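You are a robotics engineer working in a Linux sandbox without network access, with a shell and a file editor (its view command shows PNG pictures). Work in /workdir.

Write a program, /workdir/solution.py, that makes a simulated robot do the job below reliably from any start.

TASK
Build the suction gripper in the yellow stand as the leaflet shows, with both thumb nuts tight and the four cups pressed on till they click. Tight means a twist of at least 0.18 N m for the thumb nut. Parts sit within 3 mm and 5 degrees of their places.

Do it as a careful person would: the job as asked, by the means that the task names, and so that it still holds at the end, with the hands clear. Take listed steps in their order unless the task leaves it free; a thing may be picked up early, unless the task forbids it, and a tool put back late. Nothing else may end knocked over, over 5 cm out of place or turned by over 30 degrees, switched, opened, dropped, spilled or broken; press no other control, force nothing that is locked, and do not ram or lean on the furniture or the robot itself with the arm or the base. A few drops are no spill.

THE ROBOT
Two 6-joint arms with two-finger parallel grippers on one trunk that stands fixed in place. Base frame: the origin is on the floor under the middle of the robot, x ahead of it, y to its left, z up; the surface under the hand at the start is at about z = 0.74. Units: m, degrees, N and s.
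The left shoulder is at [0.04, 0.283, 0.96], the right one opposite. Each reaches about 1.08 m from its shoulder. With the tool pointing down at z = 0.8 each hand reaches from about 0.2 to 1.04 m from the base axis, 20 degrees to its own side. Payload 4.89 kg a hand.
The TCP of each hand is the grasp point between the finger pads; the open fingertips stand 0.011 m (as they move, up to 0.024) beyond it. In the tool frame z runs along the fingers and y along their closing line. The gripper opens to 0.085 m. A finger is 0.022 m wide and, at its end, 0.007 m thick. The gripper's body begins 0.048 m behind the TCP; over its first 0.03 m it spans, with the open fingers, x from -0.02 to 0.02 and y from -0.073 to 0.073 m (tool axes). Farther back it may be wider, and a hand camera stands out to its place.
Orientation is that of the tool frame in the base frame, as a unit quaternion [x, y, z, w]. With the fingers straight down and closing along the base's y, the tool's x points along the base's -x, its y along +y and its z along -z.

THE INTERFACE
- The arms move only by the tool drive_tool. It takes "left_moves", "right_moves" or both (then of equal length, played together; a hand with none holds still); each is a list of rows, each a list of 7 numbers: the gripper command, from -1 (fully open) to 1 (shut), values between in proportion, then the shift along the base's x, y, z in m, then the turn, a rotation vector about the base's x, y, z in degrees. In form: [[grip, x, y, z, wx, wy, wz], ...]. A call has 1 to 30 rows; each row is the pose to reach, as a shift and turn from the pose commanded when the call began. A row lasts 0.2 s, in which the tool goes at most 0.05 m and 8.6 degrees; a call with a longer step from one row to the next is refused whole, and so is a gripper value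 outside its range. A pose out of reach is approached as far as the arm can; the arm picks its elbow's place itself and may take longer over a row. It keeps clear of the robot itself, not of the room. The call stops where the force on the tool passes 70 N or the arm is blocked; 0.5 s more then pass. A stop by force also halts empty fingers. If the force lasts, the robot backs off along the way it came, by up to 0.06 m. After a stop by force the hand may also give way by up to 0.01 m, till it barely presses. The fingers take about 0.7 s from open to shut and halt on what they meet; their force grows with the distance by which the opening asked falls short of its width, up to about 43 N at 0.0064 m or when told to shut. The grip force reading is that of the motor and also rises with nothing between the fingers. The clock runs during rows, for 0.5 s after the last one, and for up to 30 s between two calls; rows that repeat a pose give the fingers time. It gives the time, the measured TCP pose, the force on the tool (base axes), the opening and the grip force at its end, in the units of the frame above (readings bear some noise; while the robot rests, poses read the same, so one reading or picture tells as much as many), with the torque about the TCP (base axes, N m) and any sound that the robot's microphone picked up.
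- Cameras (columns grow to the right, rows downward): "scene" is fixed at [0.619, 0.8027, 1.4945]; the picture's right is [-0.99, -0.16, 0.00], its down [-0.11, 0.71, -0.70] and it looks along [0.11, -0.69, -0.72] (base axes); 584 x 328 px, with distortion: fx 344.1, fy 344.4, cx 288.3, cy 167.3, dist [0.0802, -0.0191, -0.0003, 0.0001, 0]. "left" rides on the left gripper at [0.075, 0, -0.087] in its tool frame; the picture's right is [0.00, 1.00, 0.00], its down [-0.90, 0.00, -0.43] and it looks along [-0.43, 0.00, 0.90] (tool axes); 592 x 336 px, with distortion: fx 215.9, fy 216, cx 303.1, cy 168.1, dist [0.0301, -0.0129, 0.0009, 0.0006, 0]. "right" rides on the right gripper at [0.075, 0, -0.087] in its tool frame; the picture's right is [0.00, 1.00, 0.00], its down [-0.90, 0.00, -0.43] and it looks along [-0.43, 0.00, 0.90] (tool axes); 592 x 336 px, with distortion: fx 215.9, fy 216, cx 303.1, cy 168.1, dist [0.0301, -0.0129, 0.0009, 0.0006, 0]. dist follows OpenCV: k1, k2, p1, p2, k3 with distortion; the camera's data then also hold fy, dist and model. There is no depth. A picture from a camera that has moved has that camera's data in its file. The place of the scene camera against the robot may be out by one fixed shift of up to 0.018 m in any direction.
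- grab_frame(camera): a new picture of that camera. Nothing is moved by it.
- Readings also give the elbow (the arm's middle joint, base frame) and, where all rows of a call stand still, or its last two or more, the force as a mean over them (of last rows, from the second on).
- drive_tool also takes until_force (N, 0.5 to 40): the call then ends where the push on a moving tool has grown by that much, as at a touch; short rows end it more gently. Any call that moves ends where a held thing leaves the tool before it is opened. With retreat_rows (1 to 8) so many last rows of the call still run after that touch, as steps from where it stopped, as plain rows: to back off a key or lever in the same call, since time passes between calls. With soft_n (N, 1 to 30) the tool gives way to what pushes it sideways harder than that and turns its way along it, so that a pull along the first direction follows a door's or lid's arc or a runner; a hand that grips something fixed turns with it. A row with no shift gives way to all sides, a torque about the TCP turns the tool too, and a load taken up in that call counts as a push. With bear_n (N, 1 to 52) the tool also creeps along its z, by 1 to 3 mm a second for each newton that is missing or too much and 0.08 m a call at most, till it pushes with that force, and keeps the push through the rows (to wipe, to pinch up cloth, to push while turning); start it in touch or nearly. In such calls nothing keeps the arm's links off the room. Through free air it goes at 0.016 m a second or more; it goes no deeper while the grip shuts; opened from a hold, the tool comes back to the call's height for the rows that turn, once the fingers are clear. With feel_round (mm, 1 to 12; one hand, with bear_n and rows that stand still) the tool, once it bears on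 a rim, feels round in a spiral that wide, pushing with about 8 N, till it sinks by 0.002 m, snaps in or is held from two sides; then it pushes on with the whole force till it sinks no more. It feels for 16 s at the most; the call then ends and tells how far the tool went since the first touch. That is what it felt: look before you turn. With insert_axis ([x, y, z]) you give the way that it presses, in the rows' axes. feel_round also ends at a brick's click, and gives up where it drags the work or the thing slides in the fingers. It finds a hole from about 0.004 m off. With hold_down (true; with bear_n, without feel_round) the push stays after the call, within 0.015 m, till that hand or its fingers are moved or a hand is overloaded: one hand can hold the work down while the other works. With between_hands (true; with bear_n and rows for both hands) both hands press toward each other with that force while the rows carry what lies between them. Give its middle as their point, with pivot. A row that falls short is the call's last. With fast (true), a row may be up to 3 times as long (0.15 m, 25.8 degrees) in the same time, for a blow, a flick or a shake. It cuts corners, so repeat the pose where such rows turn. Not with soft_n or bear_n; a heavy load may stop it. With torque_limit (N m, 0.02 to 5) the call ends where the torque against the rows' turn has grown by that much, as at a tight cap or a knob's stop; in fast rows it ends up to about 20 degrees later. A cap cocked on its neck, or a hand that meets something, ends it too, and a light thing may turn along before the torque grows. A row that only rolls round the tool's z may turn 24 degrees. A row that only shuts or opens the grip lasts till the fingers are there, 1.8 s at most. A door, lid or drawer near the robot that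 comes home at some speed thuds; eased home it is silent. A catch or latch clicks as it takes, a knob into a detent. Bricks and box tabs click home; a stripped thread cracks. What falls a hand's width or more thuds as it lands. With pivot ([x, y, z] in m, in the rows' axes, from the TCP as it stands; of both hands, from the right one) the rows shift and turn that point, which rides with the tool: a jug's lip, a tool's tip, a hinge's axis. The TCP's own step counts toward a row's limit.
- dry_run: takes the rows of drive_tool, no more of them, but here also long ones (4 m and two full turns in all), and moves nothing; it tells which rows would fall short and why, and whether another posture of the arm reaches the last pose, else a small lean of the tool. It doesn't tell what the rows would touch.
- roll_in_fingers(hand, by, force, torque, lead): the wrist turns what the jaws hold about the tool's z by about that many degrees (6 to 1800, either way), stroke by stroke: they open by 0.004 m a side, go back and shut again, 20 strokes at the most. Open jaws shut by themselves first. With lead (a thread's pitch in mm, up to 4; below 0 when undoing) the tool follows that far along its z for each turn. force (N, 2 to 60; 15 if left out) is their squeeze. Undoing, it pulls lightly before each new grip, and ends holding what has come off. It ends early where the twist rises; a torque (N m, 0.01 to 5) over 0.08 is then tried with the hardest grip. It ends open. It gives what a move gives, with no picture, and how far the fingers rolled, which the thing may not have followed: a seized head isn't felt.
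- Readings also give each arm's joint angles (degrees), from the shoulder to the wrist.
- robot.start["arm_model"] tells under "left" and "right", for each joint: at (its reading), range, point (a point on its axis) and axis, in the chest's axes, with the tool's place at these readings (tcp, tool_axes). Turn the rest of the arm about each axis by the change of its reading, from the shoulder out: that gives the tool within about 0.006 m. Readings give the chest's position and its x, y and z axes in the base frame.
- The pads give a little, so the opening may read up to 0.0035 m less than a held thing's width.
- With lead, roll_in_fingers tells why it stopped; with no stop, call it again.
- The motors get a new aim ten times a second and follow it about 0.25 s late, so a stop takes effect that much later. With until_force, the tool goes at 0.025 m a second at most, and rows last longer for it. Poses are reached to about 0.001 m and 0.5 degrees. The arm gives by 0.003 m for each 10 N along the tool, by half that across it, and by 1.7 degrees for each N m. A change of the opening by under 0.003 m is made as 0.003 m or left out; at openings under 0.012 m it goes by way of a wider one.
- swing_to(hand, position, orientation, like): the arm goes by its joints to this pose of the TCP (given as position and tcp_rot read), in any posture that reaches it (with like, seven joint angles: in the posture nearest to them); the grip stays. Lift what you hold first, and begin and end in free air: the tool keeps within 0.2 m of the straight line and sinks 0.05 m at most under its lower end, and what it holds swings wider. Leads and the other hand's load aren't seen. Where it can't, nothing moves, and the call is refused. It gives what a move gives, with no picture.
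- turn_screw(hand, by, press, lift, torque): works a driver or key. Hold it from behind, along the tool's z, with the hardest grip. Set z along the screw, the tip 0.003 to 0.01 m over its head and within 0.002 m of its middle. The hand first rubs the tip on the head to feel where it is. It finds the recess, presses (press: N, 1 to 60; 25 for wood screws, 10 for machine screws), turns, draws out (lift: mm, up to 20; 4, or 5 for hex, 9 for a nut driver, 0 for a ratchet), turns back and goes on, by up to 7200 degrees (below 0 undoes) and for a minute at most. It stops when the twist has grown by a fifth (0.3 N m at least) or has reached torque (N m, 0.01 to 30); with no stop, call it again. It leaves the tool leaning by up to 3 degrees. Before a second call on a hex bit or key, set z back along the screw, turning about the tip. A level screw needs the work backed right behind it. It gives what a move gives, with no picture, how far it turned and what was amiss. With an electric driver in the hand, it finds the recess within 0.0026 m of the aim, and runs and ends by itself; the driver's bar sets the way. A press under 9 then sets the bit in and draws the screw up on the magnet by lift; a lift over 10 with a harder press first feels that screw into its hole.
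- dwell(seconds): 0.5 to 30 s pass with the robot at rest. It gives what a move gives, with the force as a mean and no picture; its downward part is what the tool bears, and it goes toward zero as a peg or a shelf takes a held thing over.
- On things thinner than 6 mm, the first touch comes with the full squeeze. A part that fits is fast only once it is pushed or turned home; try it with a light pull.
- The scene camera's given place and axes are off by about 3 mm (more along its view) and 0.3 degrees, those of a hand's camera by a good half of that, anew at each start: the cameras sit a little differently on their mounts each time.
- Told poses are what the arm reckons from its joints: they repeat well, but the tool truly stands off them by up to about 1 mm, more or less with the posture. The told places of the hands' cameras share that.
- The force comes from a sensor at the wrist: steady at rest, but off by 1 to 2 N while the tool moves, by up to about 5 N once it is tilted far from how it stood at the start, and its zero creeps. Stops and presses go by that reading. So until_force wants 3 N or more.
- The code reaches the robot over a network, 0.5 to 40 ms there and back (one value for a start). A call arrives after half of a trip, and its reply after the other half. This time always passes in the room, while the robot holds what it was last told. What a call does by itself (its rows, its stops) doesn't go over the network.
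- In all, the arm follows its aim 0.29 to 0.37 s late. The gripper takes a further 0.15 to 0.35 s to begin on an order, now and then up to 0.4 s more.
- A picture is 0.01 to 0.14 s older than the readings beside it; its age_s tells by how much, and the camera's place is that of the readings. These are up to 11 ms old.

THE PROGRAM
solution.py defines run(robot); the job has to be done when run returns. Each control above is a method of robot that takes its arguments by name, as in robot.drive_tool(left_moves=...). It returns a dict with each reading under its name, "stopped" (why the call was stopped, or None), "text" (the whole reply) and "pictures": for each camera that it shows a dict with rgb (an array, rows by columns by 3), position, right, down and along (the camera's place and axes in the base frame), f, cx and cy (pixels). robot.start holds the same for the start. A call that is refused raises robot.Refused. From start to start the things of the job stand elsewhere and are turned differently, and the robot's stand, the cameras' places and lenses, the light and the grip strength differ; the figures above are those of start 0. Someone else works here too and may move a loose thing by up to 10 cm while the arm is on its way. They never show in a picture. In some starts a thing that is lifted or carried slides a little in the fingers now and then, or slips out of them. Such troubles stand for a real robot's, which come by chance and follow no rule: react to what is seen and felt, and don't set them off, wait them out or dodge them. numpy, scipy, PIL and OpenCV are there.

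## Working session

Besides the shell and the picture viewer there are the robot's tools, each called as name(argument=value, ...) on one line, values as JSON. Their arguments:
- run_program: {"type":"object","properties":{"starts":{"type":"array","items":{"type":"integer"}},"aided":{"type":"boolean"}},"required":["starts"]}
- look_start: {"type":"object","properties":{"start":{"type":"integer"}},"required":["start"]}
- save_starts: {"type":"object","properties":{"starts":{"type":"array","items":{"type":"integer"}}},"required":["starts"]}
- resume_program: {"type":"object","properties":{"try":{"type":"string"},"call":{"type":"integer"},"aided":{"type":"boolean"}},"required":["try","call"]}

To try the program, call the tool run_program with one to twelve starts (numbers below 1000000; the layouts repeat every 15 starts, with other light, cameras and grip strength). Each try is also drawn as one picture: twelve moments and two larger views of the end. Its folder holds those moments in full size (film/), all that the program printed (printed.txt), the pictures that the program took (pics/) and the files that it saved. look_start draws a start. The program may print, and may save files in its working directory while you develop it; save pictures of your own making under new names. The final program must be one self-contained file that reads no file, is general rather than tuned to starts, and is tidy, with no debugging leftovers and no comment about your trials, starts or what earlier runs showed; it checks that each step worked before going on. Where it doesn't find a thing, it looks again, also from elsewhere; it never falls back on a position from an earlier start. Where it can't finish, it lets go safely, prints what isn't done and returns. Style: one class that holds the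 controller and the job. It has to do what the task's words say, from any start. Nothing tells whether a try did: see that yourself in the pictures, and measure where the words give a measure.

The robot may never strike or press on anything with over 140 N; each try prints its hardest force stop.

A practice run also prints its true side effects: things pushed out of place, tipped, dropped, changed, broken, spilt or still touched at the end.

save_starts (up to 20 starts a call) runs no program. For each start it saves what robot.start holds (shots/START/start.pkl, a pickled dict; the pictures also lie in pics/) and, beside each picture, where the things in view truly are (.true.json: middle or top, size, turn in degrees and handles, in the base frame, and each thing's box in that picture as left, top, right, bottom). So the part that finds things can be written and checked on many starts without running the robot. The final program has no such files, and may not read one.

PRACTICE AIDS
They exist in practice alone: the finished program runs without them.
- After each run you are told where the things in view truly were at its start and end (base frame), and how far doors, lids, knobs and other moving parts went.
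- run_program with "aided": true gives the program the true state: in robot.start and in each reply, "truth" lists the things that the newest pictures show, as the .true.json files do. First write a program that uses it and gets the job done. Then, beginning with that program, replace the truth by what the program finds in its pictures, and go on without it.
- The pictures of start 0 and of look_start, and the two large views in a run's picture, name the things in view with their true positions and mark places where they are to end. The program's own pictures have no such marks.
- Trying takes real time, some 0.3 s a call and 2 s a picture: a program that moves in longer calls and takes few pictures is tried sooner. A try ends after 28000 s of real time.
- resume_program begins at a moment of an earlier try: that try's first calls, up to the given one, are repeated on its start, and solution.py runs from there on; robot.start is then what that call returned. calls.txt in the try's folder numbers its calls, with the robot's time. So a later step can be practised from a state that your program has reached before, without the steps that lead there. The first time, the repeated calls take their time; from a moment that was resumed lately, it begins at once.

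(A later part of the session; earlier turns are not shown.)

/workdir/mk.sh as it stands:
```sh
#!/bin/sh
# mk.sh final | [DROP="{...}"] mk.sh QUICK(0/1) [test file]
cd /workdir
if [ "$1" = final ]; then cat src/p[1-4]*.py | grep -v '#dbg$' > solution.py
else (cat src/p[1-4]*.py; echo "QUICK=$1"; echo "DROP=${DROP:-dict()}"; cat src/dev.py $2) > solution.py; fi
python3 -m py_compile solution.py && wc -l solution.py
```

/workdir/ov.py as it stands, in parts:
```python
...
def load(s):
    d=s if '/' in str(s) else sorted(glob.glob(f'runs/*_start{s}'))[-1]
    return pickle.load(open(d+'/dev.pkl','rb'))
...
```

View /workdir/pics/a.png

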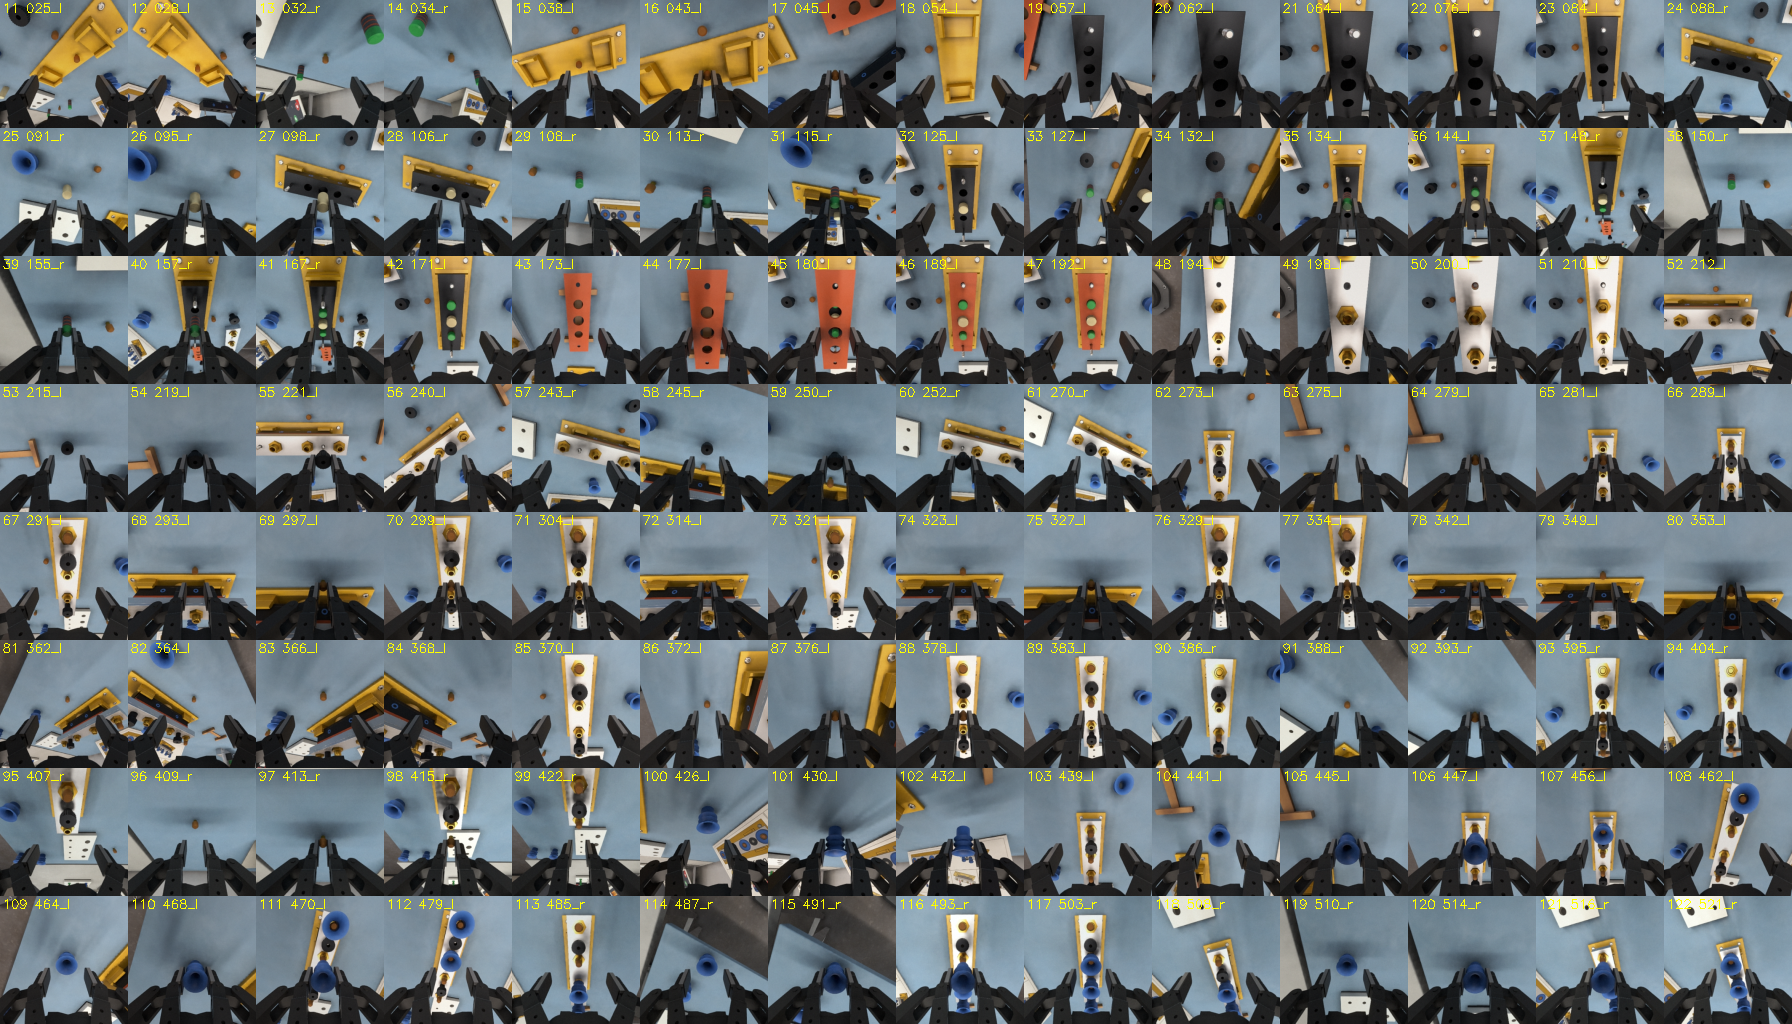

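View /workdir/pics/b.png

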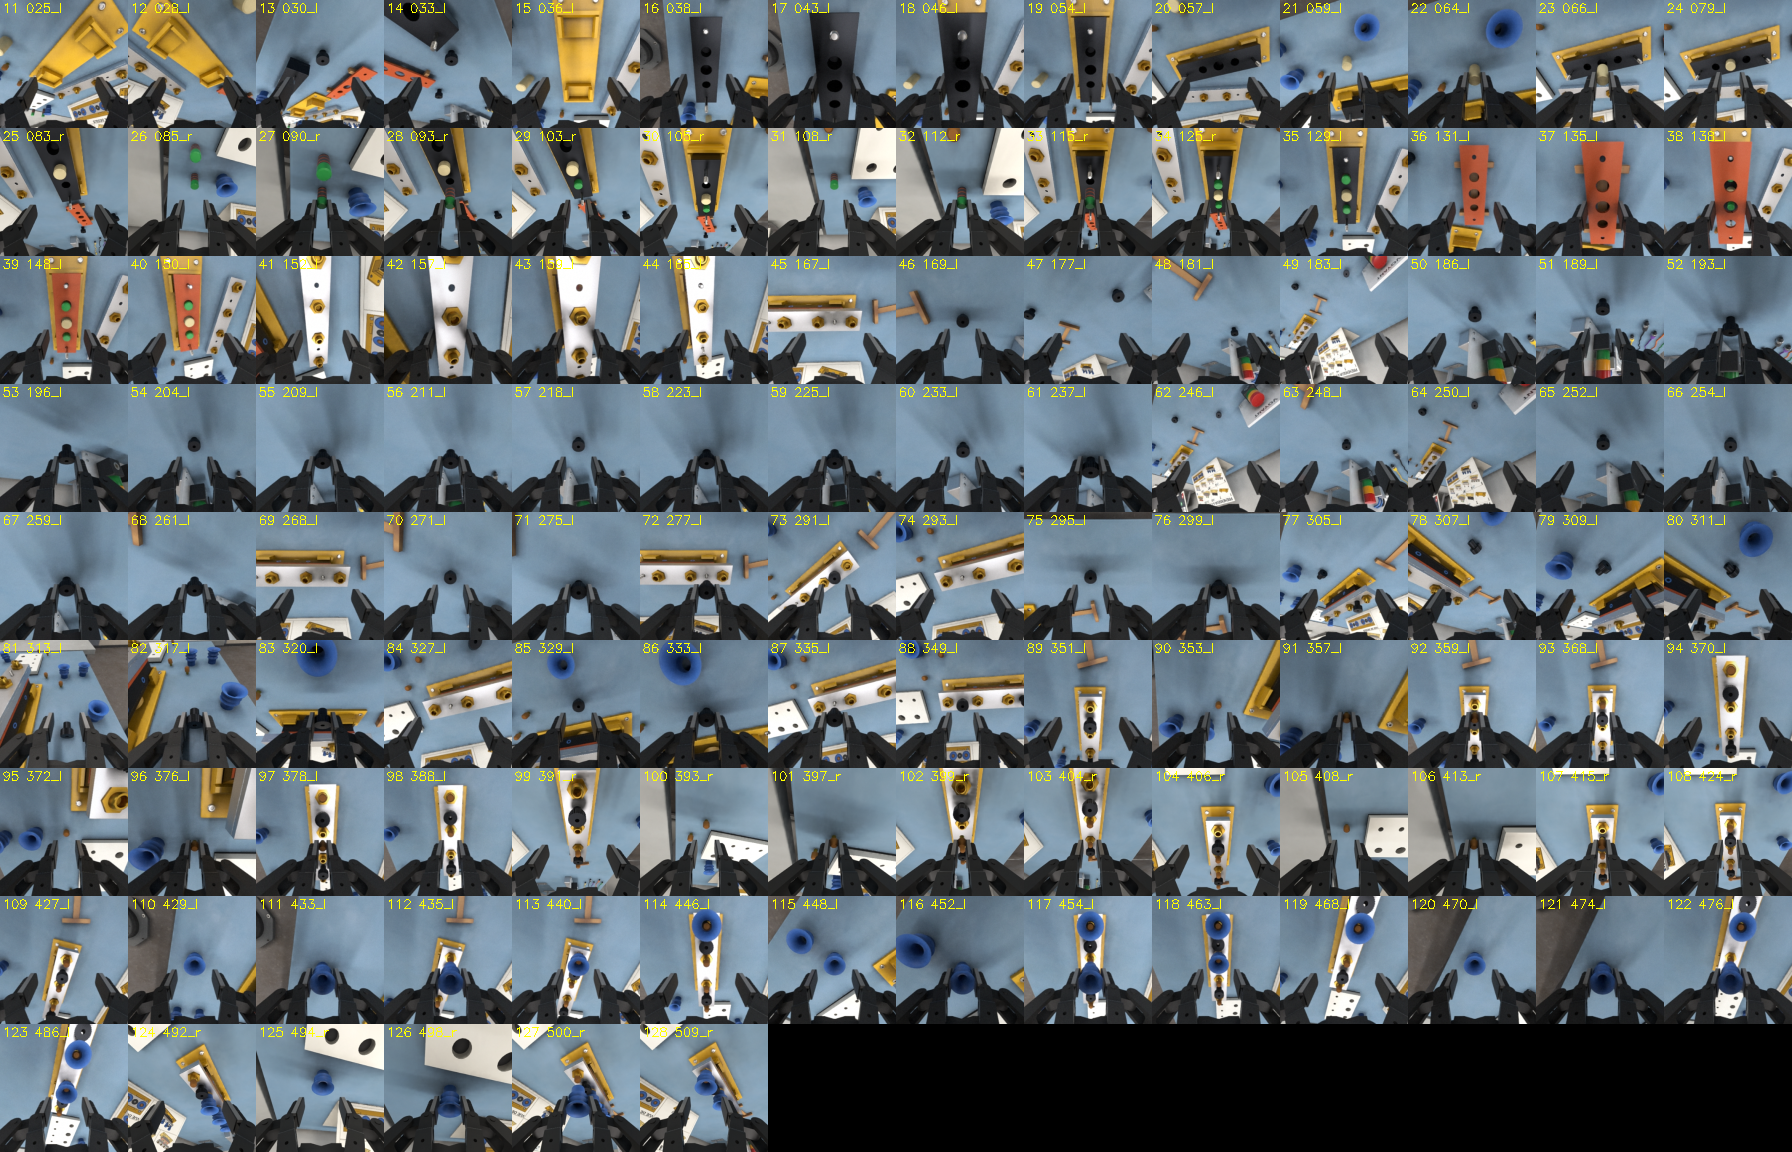

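```bash
cd /workdir && python3 - <<'E'
import glob,cv2,numpy as np,os,json
fs=sorted(glob.glob('runs/049_start402/pics/*.png'))
ims=[]
for i in [67,68,69,70,71,72,74,75,76,77,79,80,86,87,88]:
    im=cv2.imread(fs[i])[110:290,213:393]
    im=cv2.resize(im,(360,360),interpolation=cv2.INTER_CUBIC)
    j=json.load(open(fs[i][:-4]+'.json'))
    print(i,os.path.basename(fs[i]),np.round(j['position'],4),np.round(j['along'],3))
    cv2.putText(im,str(i),(2,16),0,0.6,(0,255,255),1); ims.append(im)
cv2.imwrite('pics/a.png',np.vstack([np.hstack(ims[i:i+5]) for i in range(0,15,5)]))
E
sed -n 255,335p runs/049_start402/calls.txt | awk '{printf "%s:%s:%s ", $1,$2,substr($4,1,1)}'
```

```text
67 291_left.png [0.8499 0.1347 0.9504] [-0.005 -0.575 -0.818]
68 293_left.png [0.703  0.042  0.8973] [ 0.58  -0.001 -0.815]
69 297_left.png [0.7019 0.0423 0.8519] [ 0.579 -0.006 -0.816]
70 299_left.png [0.8502 0.1332 0.9588] [-0.005 -0.58  -0.815]
71 304_left.png [0.8522 0.1331 0.9592] [-0.012 -0.575 -0.818]
72 314_left.png [0.7027 0.0428 0.8945] [ 0.58  -0.008 -0.814]
74 323_left.png [0.7018 0.0418 0.8972] [ 0.579 -0.    -0.816]
75 327_left.png [0.7022 0.0415 0.8513] [ 0.586  0.002 -0.81 ]
76 329_left.png [0.848  0.132  0.9594] [ 0.006 -0.58  -0.815]
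77 334_left.png [0.8491 0.1327 0.9587] [ 0.001 -0.584 -0.812]
79 349_left.png [0.6963 0.0412 0.89  ] [ 0.581  0.001 -0.814]
80 353_left.png [0.697  0.0401 0.8447] [ 0.585  0.002 -0.811]
86 372_left.png [0.7521 0.1137 0.9072] [ 0.002 -0.424 -0.906]
87 376_left.png [0.7541 0.1142 0.8619] [-0.008 -0.43  -0.903]
88 378_left.png [0.8502 0.118  0.9727] [-0.007 -0.43  -0.903]
255:737.2:g 256:741.7:d 257:741.8:g 258:742.9:d 259:744.2:d 260:751.5:d 261:753.1:d 262:753.1:g 263:754.2:d 264:755.3:d 265:756.3:d 266:757.4:d 267:758.4:d 268:759.5:d 269:765.2:d 270:769.2:d 271:769.2:g 272:770.3:d 273:772.4:d 274:774.8:d 275:776.0:d 276:777.4:d 277:781.2:d 278:781.2:g 279:785.2:d 280:785.2:g 281:786.3:d 282:788.7:d 283:790.5:d 284:790.6:g 285:795.1:d 286:795.1:g 287:796.2:d 288:797.5:d 289:803.6:d 290:805.0:d 291:805.0:g 292:806.1:d 293:807.2:d 294:808.2:d 295:809.3:d 296:815.0:d 297:819.1:d 298:819.1:g 299:820.2:d 300:822.2:d 301:824.6:d 302:826.3:d 303:827.7:d 304:832.6:d 305:832.6:g 306:833.7:d 307:836.2:d 308:837.4:d 309:837.4:g 310:838.9:d 311:839.9:d 312:842.1:d 313:844.5:d 314:845.7:d 315:847.1:d 316:849.4:d 317:849.4:g 318:853.1:d 319:853.1:g 320:858.0:d 321:858.0:g 322:861.7:d 323:861.7:g 324:866.9:d 325:867.0:g 326:869.1:d 327:869.1:g 328:870.2:d 329:872.6:d 330:873.9:d 331:873.9:g 332:876.6:d 333:876.6:g 334:877.7:d 335:880.2:d 
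```

View /workdir/pics/a.png

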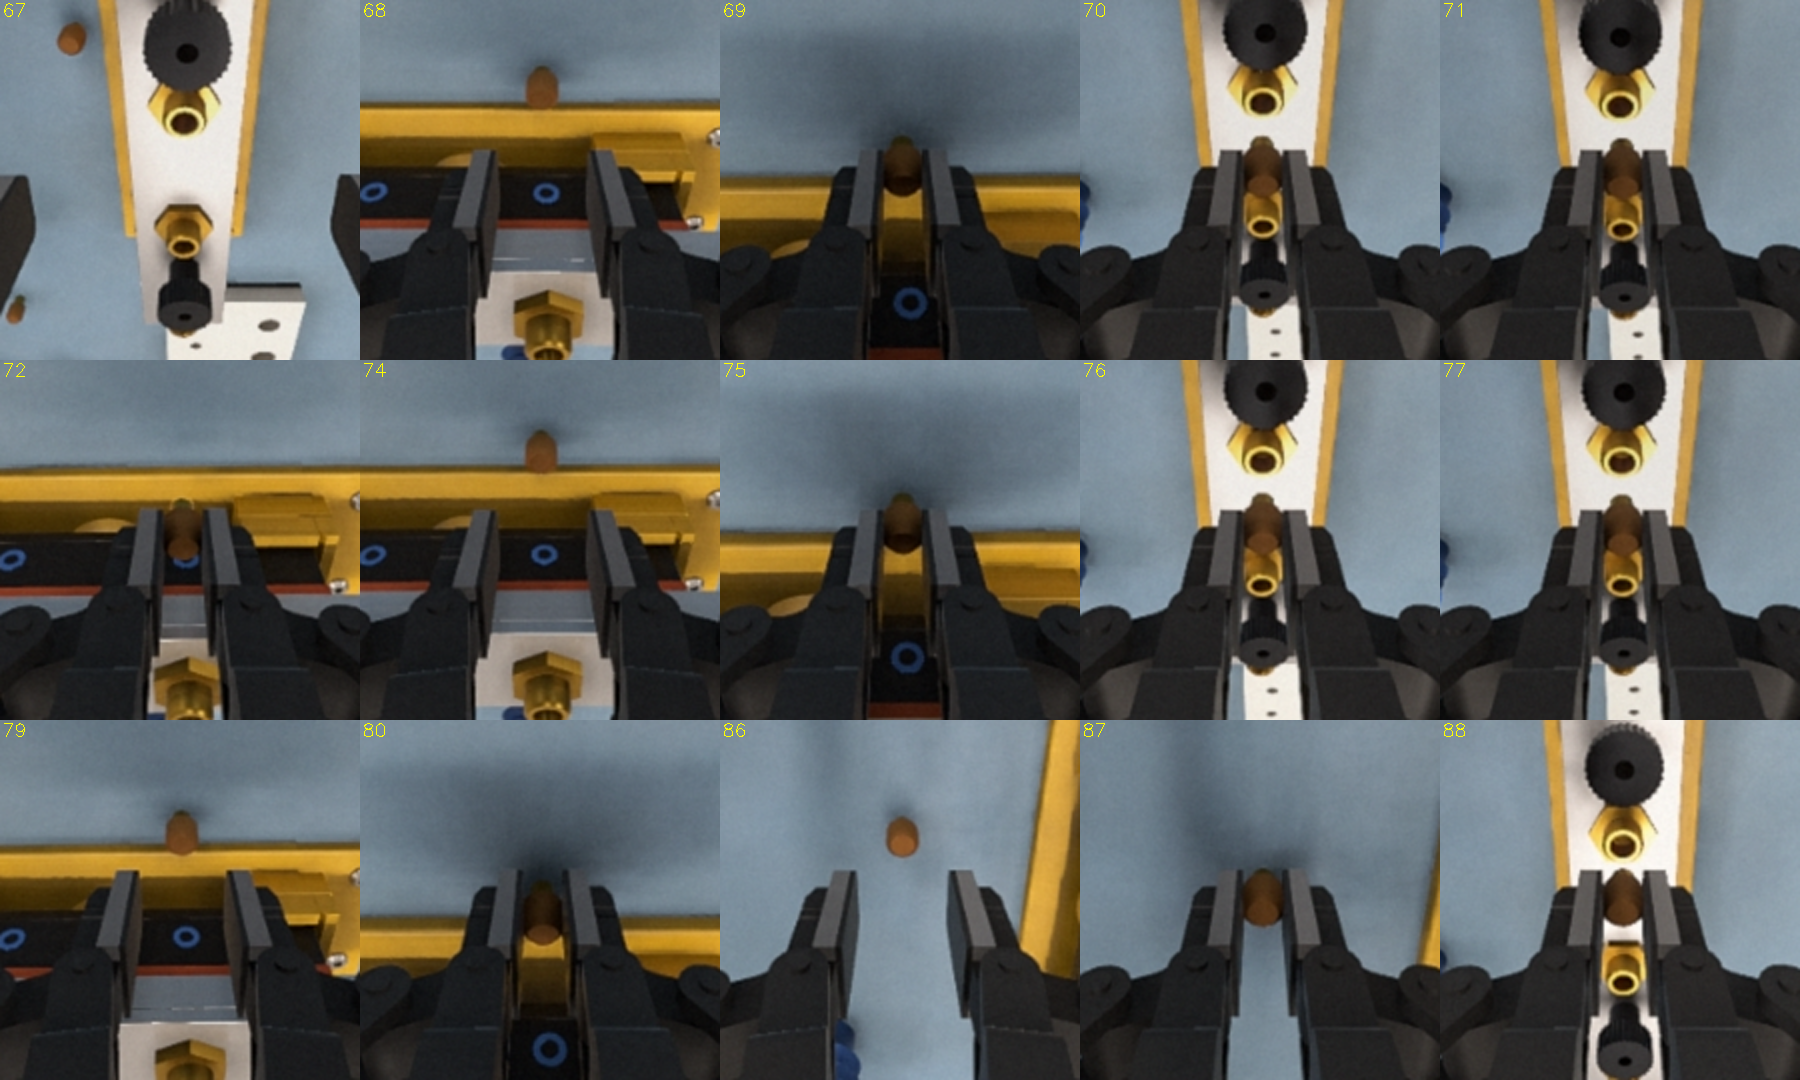

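```bash
cd /workdir && cp solution.py final_049.py && ./mk.sh 0 && cat src/dev.py | head -70
```

```text
1577 solution.py


import pickle, time, traceback
def _fmt(x):
    if isinstance(x, (float, np.floating)): return '%.4g' % x if abs(x) >= 10 else '%.2f' % x
    if isinstance(x, np.ndarray): return '[' + ' '.join(('%.3f' if 0.7 < x.ravel()[-1] < 1.1 and 0.55 < x.ravel()[0] < 1.2 else '%.1f') % v for v in x.ravel()) + ']'
    if isinstance(x, (list, tuple)): return '(' + ' '.join(map(_fmt, x)) + ')'
    return str(x)
class Dev(GripperBuilder):
    quick = QUICK
    def __init__(self, robot):
        super().__init__(robot); self.log = open('log.txt', 'w'); self.n = 0; self.shots = []; self.pics = []
    def note(self, *a):
        self.log.write('%5.0f ' % self.reading['time_s'] + ' '.join(map(_fmt, a)) + '\n'); self.log.flush()
    def saw(self, hand, picture, view):
        self.pics.append(dict({k: v for k, v in picture.items() if k != 'rgb'}, png=cv2.imencode('.png', picture['rgb'])[1], hand=hand, p=self.reading[hand + '_position'], w=self.width(hand), t=self.reading['time_s'],
                              things=[(t.kind.name, t.frame, any(t is b for b in self.built)) for t in self.things]))
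        view.n = len(self.pics) - 1
    def brief(self, move):
        if not move: return None
        f = lambda s: '(%.3f %.3f %.3f %.0f %.0f_%.0f)' % tuple(s)
        return '%s %s %.1f %s>%s' % ('final' if move.final else 'drag' if move.drags else 'rough' if move.rough else 'stage', move.hand, move.score, f(state_of(move.hand, move.pick)), f(state_of(move.hand, move.put)))
    def shot(self, tag, view, kind, frame):
        e = np.vstack([outline(view, kind, frame), marked_edges(view, kind, frame)]); u = project(view, e[:, :3])
        self.shots.append(dict(tag=tag, n=view.n, kind=kind.name, frame=frame, u=np.float32(u[sample(view.open, u) > 0.5]), t=self.reading['time_s']))
    def travel(self, hand, goal, load=None):
        if not hasattr(self, 'rng'): self.rng = np.random.default_rng(int(1e4 * abs(self.robot.start['left_position'][0] + self.robot.start['right_position'][1])) + DROP.get('seed', 0) + int(sum(p['rgb'].sum() for p in self.robot.start['pictures'].values())))
        self.dropping = bool(load) and self.rng.random() < DROP.get(load.kind.name, DROP.get('all', 0)) * DROP.get("again", 0.0) ** getattr(load, 'drops', 0)
        self.load = load
        return super().travel(hand, goal, load)
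    def follow(self, hand, states, **options):
        if not (getattr(self, 'dropping', False) and len(states) > 5): return super().follow(hand, states, **options)
        self.dropping = False; self.load.drops = getattr(self.load, 'drops', 0) + 1
        k = int(self.rng.integers(3, min(len(states), 22))); here = self.tool(hand); w = self.opening[hand]
        frames = [pose_of(s) for s in states[:k + 2]]
        if not self.load.kind.round and self.rng.random() < DROP.get('tumble', 0):
            k = min(k, 5); s = states[k].copy(); s[2] += 0.02; s2 = s.copy(); s2[5] = self.rng.uniform(65, 85) * min((-1, 1), key=lambda q: arm_posture(hand, pose_of(np.r_[s[:5], 75 * q])).stretch)
            super().follow(hand, [*states[:k], *between(states[k - 1], s, 0.03), *between(s, s2, 0.03)]); self.note('TUMBLE', s2); self.bumps = 0
            here = self.tool(hand); frames = [here] * 3; k = 0
        rows = [[1 - 2 * (w + (0.02 if i >= k else 0)) / OPEN, *(f - here)[:3, 3].tolist(), *turn_between(here, f).tolist()] for i, f in enumerate(frames)]
        self.reading = self.robot.drive_tool(**{hand + '_moves': rows + rows[-1:] * 2})
        self.note('INDUCED row %d/%d' % (k, len(states)), self.tool(hand)[:3, 3]); self.jaws(hand, w)
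        return 'left the tool'
    def install(self, step, seat):
        if DROP.get('stop') == step.kind.name: raise Stuck('dev stop')
        super().install(step, seat)
    def dump(self):
        pickle.dump(dict(pics=self.pics, shots=self.shots, mount=self.mount, table=self.table_colour, top=self.top, ground=self.ground), open('dev.pkl', 'wb'))
def run(robot):
    b = Dev(robot)
    try: (TEST if 'TEST' in globals() else Dev.work)(b)
    except Exception: print(traceback.format_exc()[-700:]); b.note(traceback.format_exc())
    b.dump()
```

run_program(starts=[402,409])

```text
start 402: the program ran to its end; ended at 977 s after 399 calls; force stops 0; side effects: none; picture: runs/050_start402/film.png
truly, at the start (base frame, m): ejector housing middle [0.956, 0.303, 0.777], turned 121.0 degrees; ejector cartridge middle [1.028, -0.36, 0.759], turned -16.0 degrees; ejector cartridge middle [1.032, -0.186, 0.759], turned 128.0 degrees; silencer middle [0.775, -0.247, 0.759], turned 119.0 degrees; gasket middle [0.832, 0.298, 0.756], turned -86.0 degrees; cup bar middle [0.695, 0.202, 0.756], turned 103.0 degrees; bronze strainer middle [0.86, 0.032, 0.758], turned -75.0 degrees; bronze strainer middle [0.713, -0.198, 0.75], turned 163.0 degrees; bronze strainer middle [1.043, -0.279, 0.75], turned -134.0 degrees; bronze strainer middle [0.794, 0.042, 0.75], turned 148.0 degrees; thumb nut middle [0.807, 0.427, 0.753], turned -141.0 degrees; thumb nut middle [0.737, 0.037, 0.753], turned 71.0 degrees; bellows cup middle [0.714, -0.087, 0.76], turned -114.0 degrees; bellows cup middle [0.995, 0.033, 0.76], turned -118.0 degrees; bellows cup middle [0.734, -0.334, 0.76], turned -114.0 degrees; bellows cup middle [0.64, -0.323, 0.76], turned -49.0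 degrees
truly, at the end (base frame, m): ejector housing middle [0.85, 0.01, 0.789], turned 90.0 degrees; gasket middle [0.85, 0.01, 0.794], turned -90.0 degrees; cup bar middle [0.85, 0.01, 0.812], turned 90.0 degrees; bronze strainer middle [0.85, 0.113, 0.83], turned -73.0 degrees; bronze strainer middle [0.85, -0.023, 0.83], turned -122.0 degrees; bronze strainer middle [0.849, -0.092, 0.83], turned 134.0 degrees; bronze strainer middle [0.85, 0.044, 0.83], turned 57.0 degrees; thumb nut middle [0.85, 0.078, 0.827], turned -167.0 degrees; thumb nut middle [0.85, -0.058, 0.827], turned 43.0 degrees; bellows cup middle [0.85, 0.044, 0.839], turned -119.0 degrees; bellows cup middle [0.85, 0.112, 0.839], turned -80.0 degrees; bellows cup middle [0.85, -0.092, 0.839], turned -36.0 degrees; bellows cup middle [0.85, -0.024, 0.839], turned 42.0 degrees; gasket rest middle [0.831, 0.298, 0.747], turned -86.0 degrees

start 409: the program ran to its end; ended at 887 s after 354 calls; force stops 0; side effects: none; picture: runs/050_start409/film.png
truly, at the start (base frame, m): ejector housing middle [0.961, 0.437, 0.777], turned 41.0 degrees; ejector cartridge middle [0.959, 0.08, 0.759], turned 87.0 degrees; ejector cartridge middle [0.787, -0.281, 0.759], turned -19.0 degrees; silencer middle [0.652, -0.07, 0.759], turned -143.0 degrees; gasket middle [0.815, 0.325, 0.756], turned -90.0 degrees; cup bar middle [0.739, 0.114, 0.756], turned -83.0 degrees; bronze strainer middle [0.722, -0.319, 0.75], turned -126.0 degrees; bronze strainer middle [0.688, -0.262, 0.75], turned 158.0 degrees; bronze strainer middle [0.724, -0.182, 0.75], turned -100.0 degrees; bronze strainer middle [0.826, -0.352, 0.75], turned -160.0 degrees; thumb nut middle [0.938, 0.2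, 0.753], turned 59.0 degrees; thumb nut middle [0.689, 0.34, 0.753], turned 132.0 degrees; bellows cup middle [0.912, 0.097, 0.76], turned -94.0 degrees; bellows cup middle [0.861, -0.09, 0.76], turned -15.0 degrees; bellows cup middle [0.67, -0.182, 0.76], turned 40.0 degrees; bellows cup middle [0.791, -0.128, 0.76], turned 16.0 degrees
truly, at the end (base frame, m): ejector housing middle [0.85, 0.06, 0.789], turned -90.0 degrees; gasket middle [0.85, 0.059, 0.794], turned -90.0 degrees; cup bar middle [0.85, 0.061, 0.812], turned -90.0 degrees; bronze strainer middle [0.85, 0.027, 0.83], turned -35.0 degrees; bronze strainer middle [0.85, 0.095, 0.83], turned 125.0 degrees; bronze strainer middle [0.85, 0.163, 0.83], turned -160.0 degrees; bronze strainer middle [0.849, -0.041, 0.83], turned -70.0 degrees; thumb nut middle [0.85, -0.008, 0.827], turned 28.0 degrees; thumb nut middle [0.85, 0.128, 0.827], turned 104.0 degrees; bellows cup middle [0.85, 0.163, 0.839], turned 176.0 degrees; bellows cup middle [0.85, 0.095, 0.839], turned -31.0 degrees; bellows cup middle [0.85, -0.041, 0.839], turned 40.0 degrees; bellows cup middle [0.85, 0.027, 0.839], turned 80.0 degrees; gasket rest middle [0.816, 0.325, 0.747], turned -90.0 degrees
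```

```bash
cd /workdir && awk '$4=="grab_frame"{n++; if(n+2>=66 && n+2<=73) printf "pic %d = call %s t=%s\n", n+2,$1,$2}' runs/049_start402/calls.txt; sed -n 270,300p runs/049_start402/calls.txt | awk '{printf "%s:%s:%s ", $1,$2,substr($4,1,1)}'; echo; grep -v found runs/050_start402/log.txt | grep -n -i -A3 "strainer" | cut -c1-190 | sed -n 1,60p
```

```text
pic 66 = call 247 t=726.2
pic 67 = call 249 t=727.9
pic 68 = call 251 t=731.8
pic 69 = call 255 t=737.2
pic 70 = call 257 t=741.8
pic 71 = call 262 t=753.1
pic 72 = call 271 t=769.2
pic 73 = call 278 t=781.2
270:769.2:d 271:769.2:g 272:770.3:d 273:772.4:d 274:774.8:d 275:776.0:d 276:777.4:d 277:781.2:d 278:781.2:g 279:785.2:d 280:785.2:g 281:786.3:d 282:788.7:d 283:790.5:d 284:790.6:g 285:795.1:d 286:795.1:g 287:796.2:d 288:797.5:d 289:803.6:d 290:805.0:d 291:805.0:g 292:806.1:d 293:807.2:d 294:808.2:d 295:809.3:d 296:815.0:d 297:819.1:d 298:819.1:g 299:820.2:d 300:822.2:d 
1:   55 spotted strainer 0.69 [1.042 -0.278 0.751] 0.00
2:   55 PLAN aside strainer stage left 19.7 (0.859 0.032 0.782 15 0_0)>(0.920 0.210 0.774 15 0_0)
3-   63 hover 0.83 [0.8 -0.1] 0.00
4-   68 grip 12.9 25.8 [0.0 -0.0 -0.2]
5-   68 held 0.37 [0.3 0.1 -0.2]
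--
88:  709 PLAN strainer final left 18.8 (0.920 0.210 0.774 -90 0_-0)>(0.851 0.114 0.854 -91 0_0)
89-  716 sight 0.68 [-0.7 -1.5 0.0] [0.0 -0.0 0.2]
90-  718 hover 0.84 [-0.5 -0.7] 0.00
91-  724 grip 12.9 26.1 [0.5 -0.3 -0.1]
--
96:  733 PLAN strainer final left 16.2 (0.794 0.043 0.774 -0 0_0)>(0.850 0.045 0.854 -90 0_0)
97-  735 sight 0.69 [0.1 -0.5 -0.4] [0.0 0.0 0.0]
98-  739 hover 0.76 [0.1 -0.3] 0.00
99-  744 grip 12.9 25.6 [-0.1 0.4 -0.2]
--
104:  760 PLAN strainer final right 16.7 (0.713 -0.197 0.774 15 0_0)>(0.849 -0.024 0.854 90 0_0)
105-  767 sight 0.72 [-0.4 1.8 -0.2] [-0.1 0.0 -0.2]
106-  770 hover 0.78 [-0.4 -0.1] 0.00
107-  775 grip 12.9 16.2 [-0.3 0.0 0.5]
--
112:  787 PLAN strainer final right 14.4 (1.038 -0.278 0.777 -0 20_0)>(0.848 -0.086 0.857 -91 20_0)
113-  794 sight 0.57 [0.5 -2.0 -0.5] [0.2 0.0 0.0]
114-  798 hover 0.68 [0.4 -0.1] 0.00
115-  803 grip 12.9 16.5 [0.3 -0.3 0.0]
```

```bash
cd /workdir && cat > solution.py <<'E'
import numpy as np
def run(robot):
    s=robot.start
    print(s['text'][:900])
    r=robot.grab_frame(camera='left'); r2=robot.grab_frame(camera='scene')
    for q in (r,r2):
        for t in q.get('truth',[]):
            if any(k in str(t.get('name')) for k in ('strainer','cup bar','nut')): print({k:v for k,v in t.items() if k in('name','middle','top','turn','turned','tilt','size')})
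E
python3 -c "
import json,glob
f=sorted(glob.glob('shots/15/pics/*.true.json'))[0]; print(str(json.load(open(f)))[:500])"
```

```text
{'time_s': 0.0, 'things': [{'name': 'ejector housing', 'centre': [0.906, 0.318, 0.777], 'size': [0.17, 0.046, 0.074], 'yaw': 86.0, 'tilt': 0, 'foot_top_z': [0.74, 0.814], 'box': [310, 254, 383, 289]}, {'name': 'ejector cartridge', 'centre': [0.963, 0.034, 0.759], 'size': [0.016, 0.016, 0.039], 'yaw': 144.0, 'tilt': 0, 'foot_top_z': [0.74, 0.779], 'box': [230, 275, 240, 292]}, {'name': 'ejector cartridge', 'centre': [0.721, -0.079, 0.759], 'size': [0.016, 0.016, 0.039], 'yaw': 118.0, 'tilt': 0, '
```

resume_program(try="049_start402", call=260, aided=true)

```text
start 402: the program ran to its end; ended at 752 s after 2 calls; force stops 0; side effects: grip strainer is still touched; picture: runs/051_start402/film.png
truly, at the start (base frame, m): ejector housing middle [0.956, 0.303, 0.777], turned 121.0 degrees; ejector cartridge middle [1.028, -0.36, 0.759], turned -16.0 degrees; ejector cartridge middle [1.032, -0.186, 0.759], turned 128.0 degrees; silencer middle [0.775, -0.247, 0.759], turned 119.0 degrees; gasket middle [0.832, 0.298, 0.756], turned -86.0 degrees; cup bar middle [0.695, 0.202, 0.756], turned 103.0 degrees; bronze strainer middle [0.86, 0.032, 0.758], turned -75.0 degrees; bronze strainer middle [0.713, -0.198, 0.75], turned 163.0 degrees; bronze strainer middle [1.043, -0.279, 0.75], turned -134.0 degrees; bronze strainer middle [0.794, 0.042, 0.75], turned 148.0 degrees; thumb nut middle [0.807, 0.427, 0.753], turned -141.0 degrees; thumb nut middle [0.737, 0.037, 0.753], turned 71.0 degrees; bellows cup middle [0.714, -0.087, 0.76], turned -114.0 degrees; bellows cup middle [0.995, 0.033, 0.76],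 turned -118.0 degrees; bellows cup middle [0.734, -0.334, 0.76], turned -114.0 degrees; bellows cup middle [0.64, -0.323, 0.76], turned -49.0 degrees
truly, at the end (base frame, m): ejector housing middle [0.85, 0.009, 0.789], turned 90.0 degrees; gasket middle [0.849, 0.01, 0.794], turned -90.0 degrees; cup bar middle [0.849, 0.01, 0.812], turned 90.0 degrees; bronze strainer middle [0.85, 0.111, 0.83], turned -74.0 degrees; bronze strainer middle [0.713, -0.198, 0.75], turned 163.0 degrees; bronze strainer middle [1.043, -0.279, 0.75], turned -134.0 degrees; bronze strainer middle [0.85, 0.044, 0.831], turned 57.0 degrees; thumb nut middle [0.85, 0.077, 0.827], turned -169.0 degrees; thumb nut middle [0.85, -0.059, 0.827], turned 43.0 degrees; bellows cup middle [0.714, -0.087, 0.76], turned -114.0 degrees; bellows cup middle [0.995, 0.033, 0.76], turned -118.0 degrees; bellows cup middle [0.734, -0.334, 0.76], turned -114.0 degrees; bellows cup middle [0.64, -0.323, 0.76], turned -49.0 degrees; gasket rest middle [0.832, 0.298, 0.747], turned -86.0 degrees; leaflet middle [1.168, 0.103, 0.873], turned -81.0 degrees; white parts block middle [0.89, -0.265, 0.749], turned -90.0 degrees
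time_s: 751.5
left_position: [0.8501, 0.048, 0.8579]
left_tcp_rot: [0.71, 0.699, -0.061, 0.058]
left_ft_force: [-0.5, 0.2, 0.4]
left_mean force: [-0.18, 0.61, 6.18]
left_ft_torque: [0.0, -0.02, 0.01]
left_gripper_width: 0.0129
left_gripper_force: 25.7
left_joint angles: [13.7, 59.1, 0.0, 43.4, 104.5, 80.6, -77.0]
left_elbow: [0.4128, 0.3271, 1.1781]
right_position: [0.5802, -0.4499, 1.0501]
right_tcp_rot: [-0.001, 1.0, -0.001, 0.0]
right_ft_force: [0.4, -0.4, 0.0]
right_mean force: [0.48, -0.01, 0.08]
right_ft_torque: [0.04, 0.04, 0.04]
right_gripper_width: 0.0849
right_gripper_force: 0.0
right_joint angles: [-18.1, 3.0, 0.0, 100.6, 103.7, 90.1, -18.3]
right_elbow: [0.0831, -0.42, 1.384]
left joints allow a turn about the tool's z of: [90.0, -250.0]
the left tool went since the first touch: [0.0008, 0.003, -0.0095]
chest position: [-0.0002, 0.0001, 0.96]
chest axes: [[1.0, 0.0, 0.0], [0.
{'name': 'cup bar', 'size': [0.244, 0.046, 0.033], 'tilt': 0}
{'name': 'bronze strainer', 'size': [0.013, 0.013, 0.021], 'tilt': 0}
{'name': 'bronze strainer', 'size': [0.013, 0.013, 0.021], 'tilt': 0}
{'name': 'bronze strainer', 'size': [0.013, 0.013, 0.021], 'tilt': 0}
{'name': 'bronze strainer', 'size': [0.013, 0.013, 0.021], 'tilt': 1}
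{'name': 'thumb nut', 'size': [0.026, 0.026, 0.027], 'tilt': 0}
{'name': 'thumb nut', 'size': [0.026, 0.026, 0.027], 'tilt': 0}
{'name': 'cup bar', 'size': [0.244, 0.046, 0.033], 'tilt': 0}
{'name': 'bronze strainer', 'size': [0.013, 0.013, 0.021], 'tilt': 0}
{'name': 'bronze strainer', 'size': [0.013, 0.013, 0.021], 'tilt': 0}
{'name': 'bronze strainer', 'size': [0.013, 0.013, 0.021], 'tilt': 0}
{'name': 'bronze strainer', 'size': [0.013, 0.013, 0.021], 'tilt': 1}
{'name': 'thumb nut', 'size': [0.026, 0.026, 0.027], 'tilt': 0}
{'name': 'thumb nut', 'size': [0.026, 0.026, 0.027], 'tilt': 0}
```

```bash
cd /workdir && grep -n "#dbg" src/p4_builder.py | cut -c1-200 | sed -n 1,30p; grep -v found runs/050_start402/log.txt | sed -n 88,103p | cut -c1-150
```

```text
59:                if not options: self.note('STOPPED', stopped[14:90], self.tool(hand)[:3, 3], self.reading[hand + "_ft_force"]) #dbg
114:        self.saw(hand, picture, view) #dbg
151:                if score > 0.2: self.note('  found', kind.name, score, middle(kind, frame), lean(frame)) #dbg
166:                self.note('spotted', part.kind.name, score, middle(part.kind, frame), lean(frame)) #dbg
173:        self.note('SEARCH', part.kind.name, place) #dbg
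226:                self.note('BLOCKED', (self.tool(hand) - goal)[:3, 3] / MM) #dbg
231:        self.note('grip', self.width(hand) / MM, self.reading[hand + "_gripper_force"], (self.tool(hand) - goal)[:3, 3] / MM) #dbg
243:        self.note('hover', likeness([view], kind, frame), (frame - part.frame)[:2, 3] / MM, turn_between(part.frame, frame)[2]); self.shot('hover', view, kind, frame) #dbg
254:            self.note('held', likeness([view], kind, part.frame), (part.held - move.held)[:3, 3] / MM); self.shot('held', view, kind, part.frame) #dbg
273:            self.note('LOST', kind.name, self.width(hand) / MM, 'thud' in self.reading["text"]) #dbg
281:        self.note('in hand', likeness([view], kind, frame), (frame - view.tool @ part.held)[:3, 3] / MM, turn_between(view.tool @ part.held, frame)); self.shot('inhand', view, kind, frame) #dbg
292:            self.note('put down', (self.tool(hand) - goal)[:3, 3] / MM) #dbg
316:        self.note('PLAN aside', part.kind.name, self.brief(move)) #dbg
332:                self.note('PLAN aside', part.kind.name, self.brief(move)) #dbg
356:        view = views[0] #dbg
358:        self.note('sight', likeness([view], host.kind, frame), (apply(change, seat) - seat) / MM, turn_between(host.frame, frame)); self.shot('sight', view, host.kind, frame) #dbg
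365:        self.note('pressed', (self.tool(hand) - goal)[:3, 3] / MM, self.reading[hand + "_ft_force"], done()) #dbg
368:            self.note('FELT', (self.tool(hand) - goal)[:3, 3] / MM, self.reading[hand + "_ft_force"], done(), (self.reading["stopped"] or '')[28:70]) #dbg
390:        self.note('rolled', by, torque, self.reading["stopped"], self.tool(hand)[2, 3] / MM) #dbg
400:        if self.quick: return not self.twist(hand, 200, NUT_SNUG) #dbg
411:        self.note('sits', score, (frame - target)[:3, 3] / MM); self.shot('sits', views[0], kind, frame) #dbg
450:            self.note('PLAN', step.kind.name, self.brief(move)) #dbg
  709 PLAN strainer final left 18.8 (0.920 0.210 0.774 -90 0_-0)>(0.851 0.114 0.854 -91 0_0)
  716 sight 0.68 [-0.7 -1.5 0.0] [0.0 -0.0 0.2]
  718 hover 0.84 [-0.5 -0.7] 0.00
  724 grip 12.9 26.1 [0.5 -0.3 -0.1]
  724 held 0.43 [0.2 0.1 -0.1]
  727 in hand 0.45 [0.0 0.0 0.3] [0.0 0.0 0.0]
  730 pressed [0.3 0.2 0.2] (-0.40 -0.30 -0.20) True
  733 sits 0.60 [0.0 0.0 1.1]
  733 PLAN strainer final left 16.2 (0.794 0.043 0.774 -0 0_0)>(0.850 0.045 0.854 -90 0_0)
  735 sight 0.69 [0.1 -0.5 -0.4] [0.0 0.0 0.0]
  739 hover 0.76 [0.1 -0.3] 0.00
  744 grip 12.9 25.6 [-0.1 0.4 -0.2]
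  744 held 0.23 [0.2 -0.1 -0.2]
  749 in hand 0.53 [0.0 0.0 0.0] [0.0 0.0 0.0]
  757 pressed [0.2 0.1 -0.2] (-0.10 -0.20 -0.30) True
  760 sits 0.63 [-0.0 0.1 0.0]
```

```bash
cd /workdir && python3 - <<'E'
import glob,re,numpy as np,collections
R=collections.defaultdict(list); H=collections.defaultdict(list)
for f in sorted(glob.glob('runs/0[345]*/log.txt')):
    kind=None
    for l in open(f):
        m=re.match(r'\s*\d+ PLAN (?:aside )?(.*?) (final|stage|rough|drag).*?\(\S+ \S+ \S+ \S+ (\S+)_',l)
        if m: kind=m[1]; tilt=abs(float(m[3]))
        m=re.match(r'\s*\d+ (pressed|FELT) \[(\S+) (\S+) (\S+)\]',l)
        if m and kind: R[kind,m[1]].append((float(m[4]),tilt,f[5:17],float(m[2]),float(m[3])))
for k in ('strainer','cartridge','silencer','housing','cup bar'):
  for t in('pressed','FELT'):
    z=np.array([r[0] for r in R[k,t]])
    if len(z): print(k,t,len(z),dict(zip(*[a.tolist() for a in np.unique(np.round(z).astype(int),return_counts=True)])))
print([r for r in R['strainer','FELT']])
for tl in (0,10,20):
    z=np.array([r[0] for r in R['strainer','pressed'] if r[1]==tl]); print(tl,len(z),(z>2.5).sum())
E
```

```text
strainer pressed 116 {-2: 5, -1: 2, 0: 97, 1: 9, 5: 1, 8: 2}
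strainer FELT 3 {-3: 1, -2: 1, -1: 1}
cartridge pressed 90 {0: 56, 1: 17, 2: 3, 5: 2, 6: 1, 21: 1, 22: 4, 23: 1, 24: 2, 27: 1, 28: 2}
cartridge FELT 14 {-1: 1, 0: 5, 1: 2, 4: 1, 5: 3, 6: 2}
silencer pressed 42 {-2: 2, -1: 19, 0: 12, 21: 2, 22: 5, 23: 2}
silencer FELT 9 {-1: 5, 0: 4}
housing pressed 45 {-2: 1, -1: 8, 0: 25, 1: 4, 2: 3, 3: 1, 4: 1, 5: 1, 7: 1}
housing FELT 5 {-2: 2, -1: 2, 3: 1}
cup bar pressed 88 {-1: 5, 0: 24, 1: 5, 2: 1, 3: 2, 18: 1, 25: 1, 27: 3, 28: 2, 29: 2, 30: 3, 31: 4, 34: 6, 35: 27, 36: 2}
cup bar FELT 53 {-1: 2, 0: 3, 1: 1, 2: 1, 22: 1, 25: 1, 26: 5, 27: 3, 28: 2, 34: 10, 35: 24}
[(-3.1, 10.0, '035_start223', -1.7, -2.5), (-2.3, 10.0, '039_start306', 0.1, 0.4), (-1.2, 0.0, '039_start307', -0.8, 1.4)]
0 64 1
10 30 2
20 22 0
```

```bash
cd /workdir && python3 - <<'E'
import glob,re
n=0
for f in sorted(glob.glob('runs/0[345]*/log.txt')):
    kind=None; L=[l.rstrip()[:140] for l in open(f) if 'found' not in l]
    last=-99
    for i,l in enumerate(L):
        m=re.match(r'\s*\d+ PLAN (?:aside )?(.*?) (final|stage|rough|drag)',l)
        if m: kind=m[1]; p=i
        m=re.match(r'\s*\d+ (FELT) \[(\S+) (\S+) (\S+)\]',l)
        if m and kind=='cartridge' and float(m[4])>2.5 and i>last+5:
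            last=i; print('==',f); print('\n'.join(L[p:i+8]))
E
```

```text
== runs/035_start222/log.txt
  187 PLAN cartridge final left 19.0 (0.850 0.044 0.824 -90 0_0)>(0.850 0.044 0.819 -90 0_0)
  188 hover 0.67 [0.2 0.8] 0.00
  193 grip 15.5 31.6 [-0.5 -0.3 0.8]
  193 held 0.24 [1.002 0.164 0.763]
  194 pressed [0.0 -0.1 5.0] (0.10 0.30 1.10) False
  202 FELT [-1.9 -1.5 4.4] (1.10 0.80 0.60) False : it sank and bears again, or is held from
  204 in hand 0.27 [0.0 0.0 0.8] [0.0 0.0 0.0]
  212 pressed [-0.3 0.3 5.1] (-0.40 1.00 0.80) False
  219 FELT [-2.6 1.2 5.2] (1.20 0.30 0.00) False : it sank and bears again, or is held from
  221 in hand 0.25 [0.0 0.0 0.7] [0.0 0.0 0.0]
  228 pressed [-0.6 0.9 27.3] (0.30 0.20 0.00) False
  231 FELT [0.0 0.6 5.2] (0.40 0.70 0.80) False : it sank and bears again, or is held from
  233 sits 0.84 [0.2 0.2 5.5]
== runs/035_start222/log.txt
  187 PLAN cartridge final left 19.0 (0.850 0.044 0.824 -90 0_0)>(0.850 0.044 0.819 -90 0_0)
  188 hover 0.67 [0.2 0.8] 0.00
  193 grip 15.5 31.6 [-0.5 -0.3 0.8]
  193 held 0.24 [1.002 0.164 0.763]
  194 pressed [0.0 -0.1 5.0] (0.10 0.30 1.10) False
  202 FELT [-1.9 -1.5 4.4] (1.10 0.80 0.60) False : it sank and bears again, or is held from
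  204 in hand 0.27 [0.0 0.0 0.8] [0.0 0.0 0.0]
  212 pressed [-0.3 0.3 5.1] (-0.40 1.00 0.80) False
  219 FELT [-2.6 1.2 5.2] (1.20 0.30 0.00) False : it sank and bears again, or is held from
  221 in hand 0.25 [0.0 0.0 0.7] [0.0 0.0 0.0]
  228 pressed [-0.6 0.9 27.3] (0.30 0.20 0.00) False
  231 FELT [0.0 0.6 5.2] (0.40 0.70 0.80) False : it sank and bears again, or is held from
  233 sits 0.84 [0.2 0.2 5.5]
  233 PLAN cartridge final left 19.0 (0.850 0.044 0.825 -90 0_-0)>(0.850 0.044 0.819 -90 0_0)
  234 hover 0.63 [0.2 -0.0] 0.00
  239 grip 15.5 39.5 [-0.2 -0.2 0.1]
  239 held 0.21 [1.5 0.2 0.1]
  241 pressed [0.0 0.0 5.5] (0.30 0.40 0.40) False
  248 FELT [-2.4 0.4 5.4] (2.00 0.60 0.50) False : it sank and bears again, or is held from
== runs/035_start222/log.txt
  233 PLAN cartridge final left 19.0 (0.850 0.044 0.825 -90 0_-0)>(0.850 0.044 0.819 -90 0_0)
  234 hover 0.63 [0.2 -0.0] 0.00
  239 grip 15.5 39.5 [-0.2 -0.2 0.1]
  239 held 0.21 [1.5 0.2 0.1]
  241 pressed [0.0 0.0 5.5] (0.30 0.40 0.40) False
  248 FELT [-2.4 0.4 5.4] (2.00 0.60 0.50) False : it sank and bears again, or is held from
  249 in hand 0.30 [0.0 0.0 0.5] [0.0 0.0 0.0]
  256 pressed [-0.1 0.4 28.3] (-0.20 0.60 0.40) False
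  259 FELT [-0.1 0.9 5.8] (-0.20 0.40 1.00) False : it sank and bears again, or is held from
  261 in hand 0.24 [0.0 0.0 0.2] [0.0 0.0 0.0]
  267 pressed [0.1 0.5 27.8] (-0.10 0.60 0.80) False
  276 FELT [-2.4 1.2 6.1] (1.70 0.00 -0.10) False : it sank and bears again, or is held from
  278 sits 0.80 [-0.5 0.2 5.5]
== runs/035_start222/log.txt
  233 PLAN cartridge final left 19.0 (0.850 0.044 0.825 -90 0_-0)>(0.850 0.044 0.819 -90 0_0)
  234 hover 0.63 [0.2 -0.0] 0.00
  239 grip 15.5 39.5 [-0.2 -0.2 0.1]
  239 held 0.21 [1.5 0.2 0.1]
  241 pressed [0.0 0.0 5.5] (0.30 0.40 0.40) False
  248 FELT [-2.4 0.4 5.4] (2.00 0.60 0.50) False : it sank and bears again, or is held from
  249 in hand 0.30 [0.0 0.0 0.5] [0.0 0.0 0.0]
  256 pressed [-0.1 0.4 28.3] (-0.20 0.60 0.40) False
  259 FELT [-0.1 0.9 5.8] (-0.20 0.40 1.00) False : it sank and bears again, or is held from
  261 in hand 0.24 [0.0 0.0 0.2] [0.0 0.0 0.0]
  267 pressed [0.1 0.5 27.8] (-0.10 0.60 0.80) False
  276 FELT [-2.4 1.2 6.1] (1.70 0.00 -0.10) False : it sank and bears again, or is held from
  278 sits 0.80 [-0.5 0.2 5.5]
  278 PLAN cartridge rough left 12.4 (0.850 0.044 0.823 -90 0_0)>(0.760 -0.020 0.789 -90 0_0)
  283 hover 0.65 [-0.1 0.3] 0.00
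  288 grip 15.5 41.1 [0.0 0.7 0.1]
  288 held 0.26 [0.5 -0.1 0.1]
  295 put down [0.4 0.3 5.5]
  298 SEARCH cartridge [0.761 -0.019 0.740]
```

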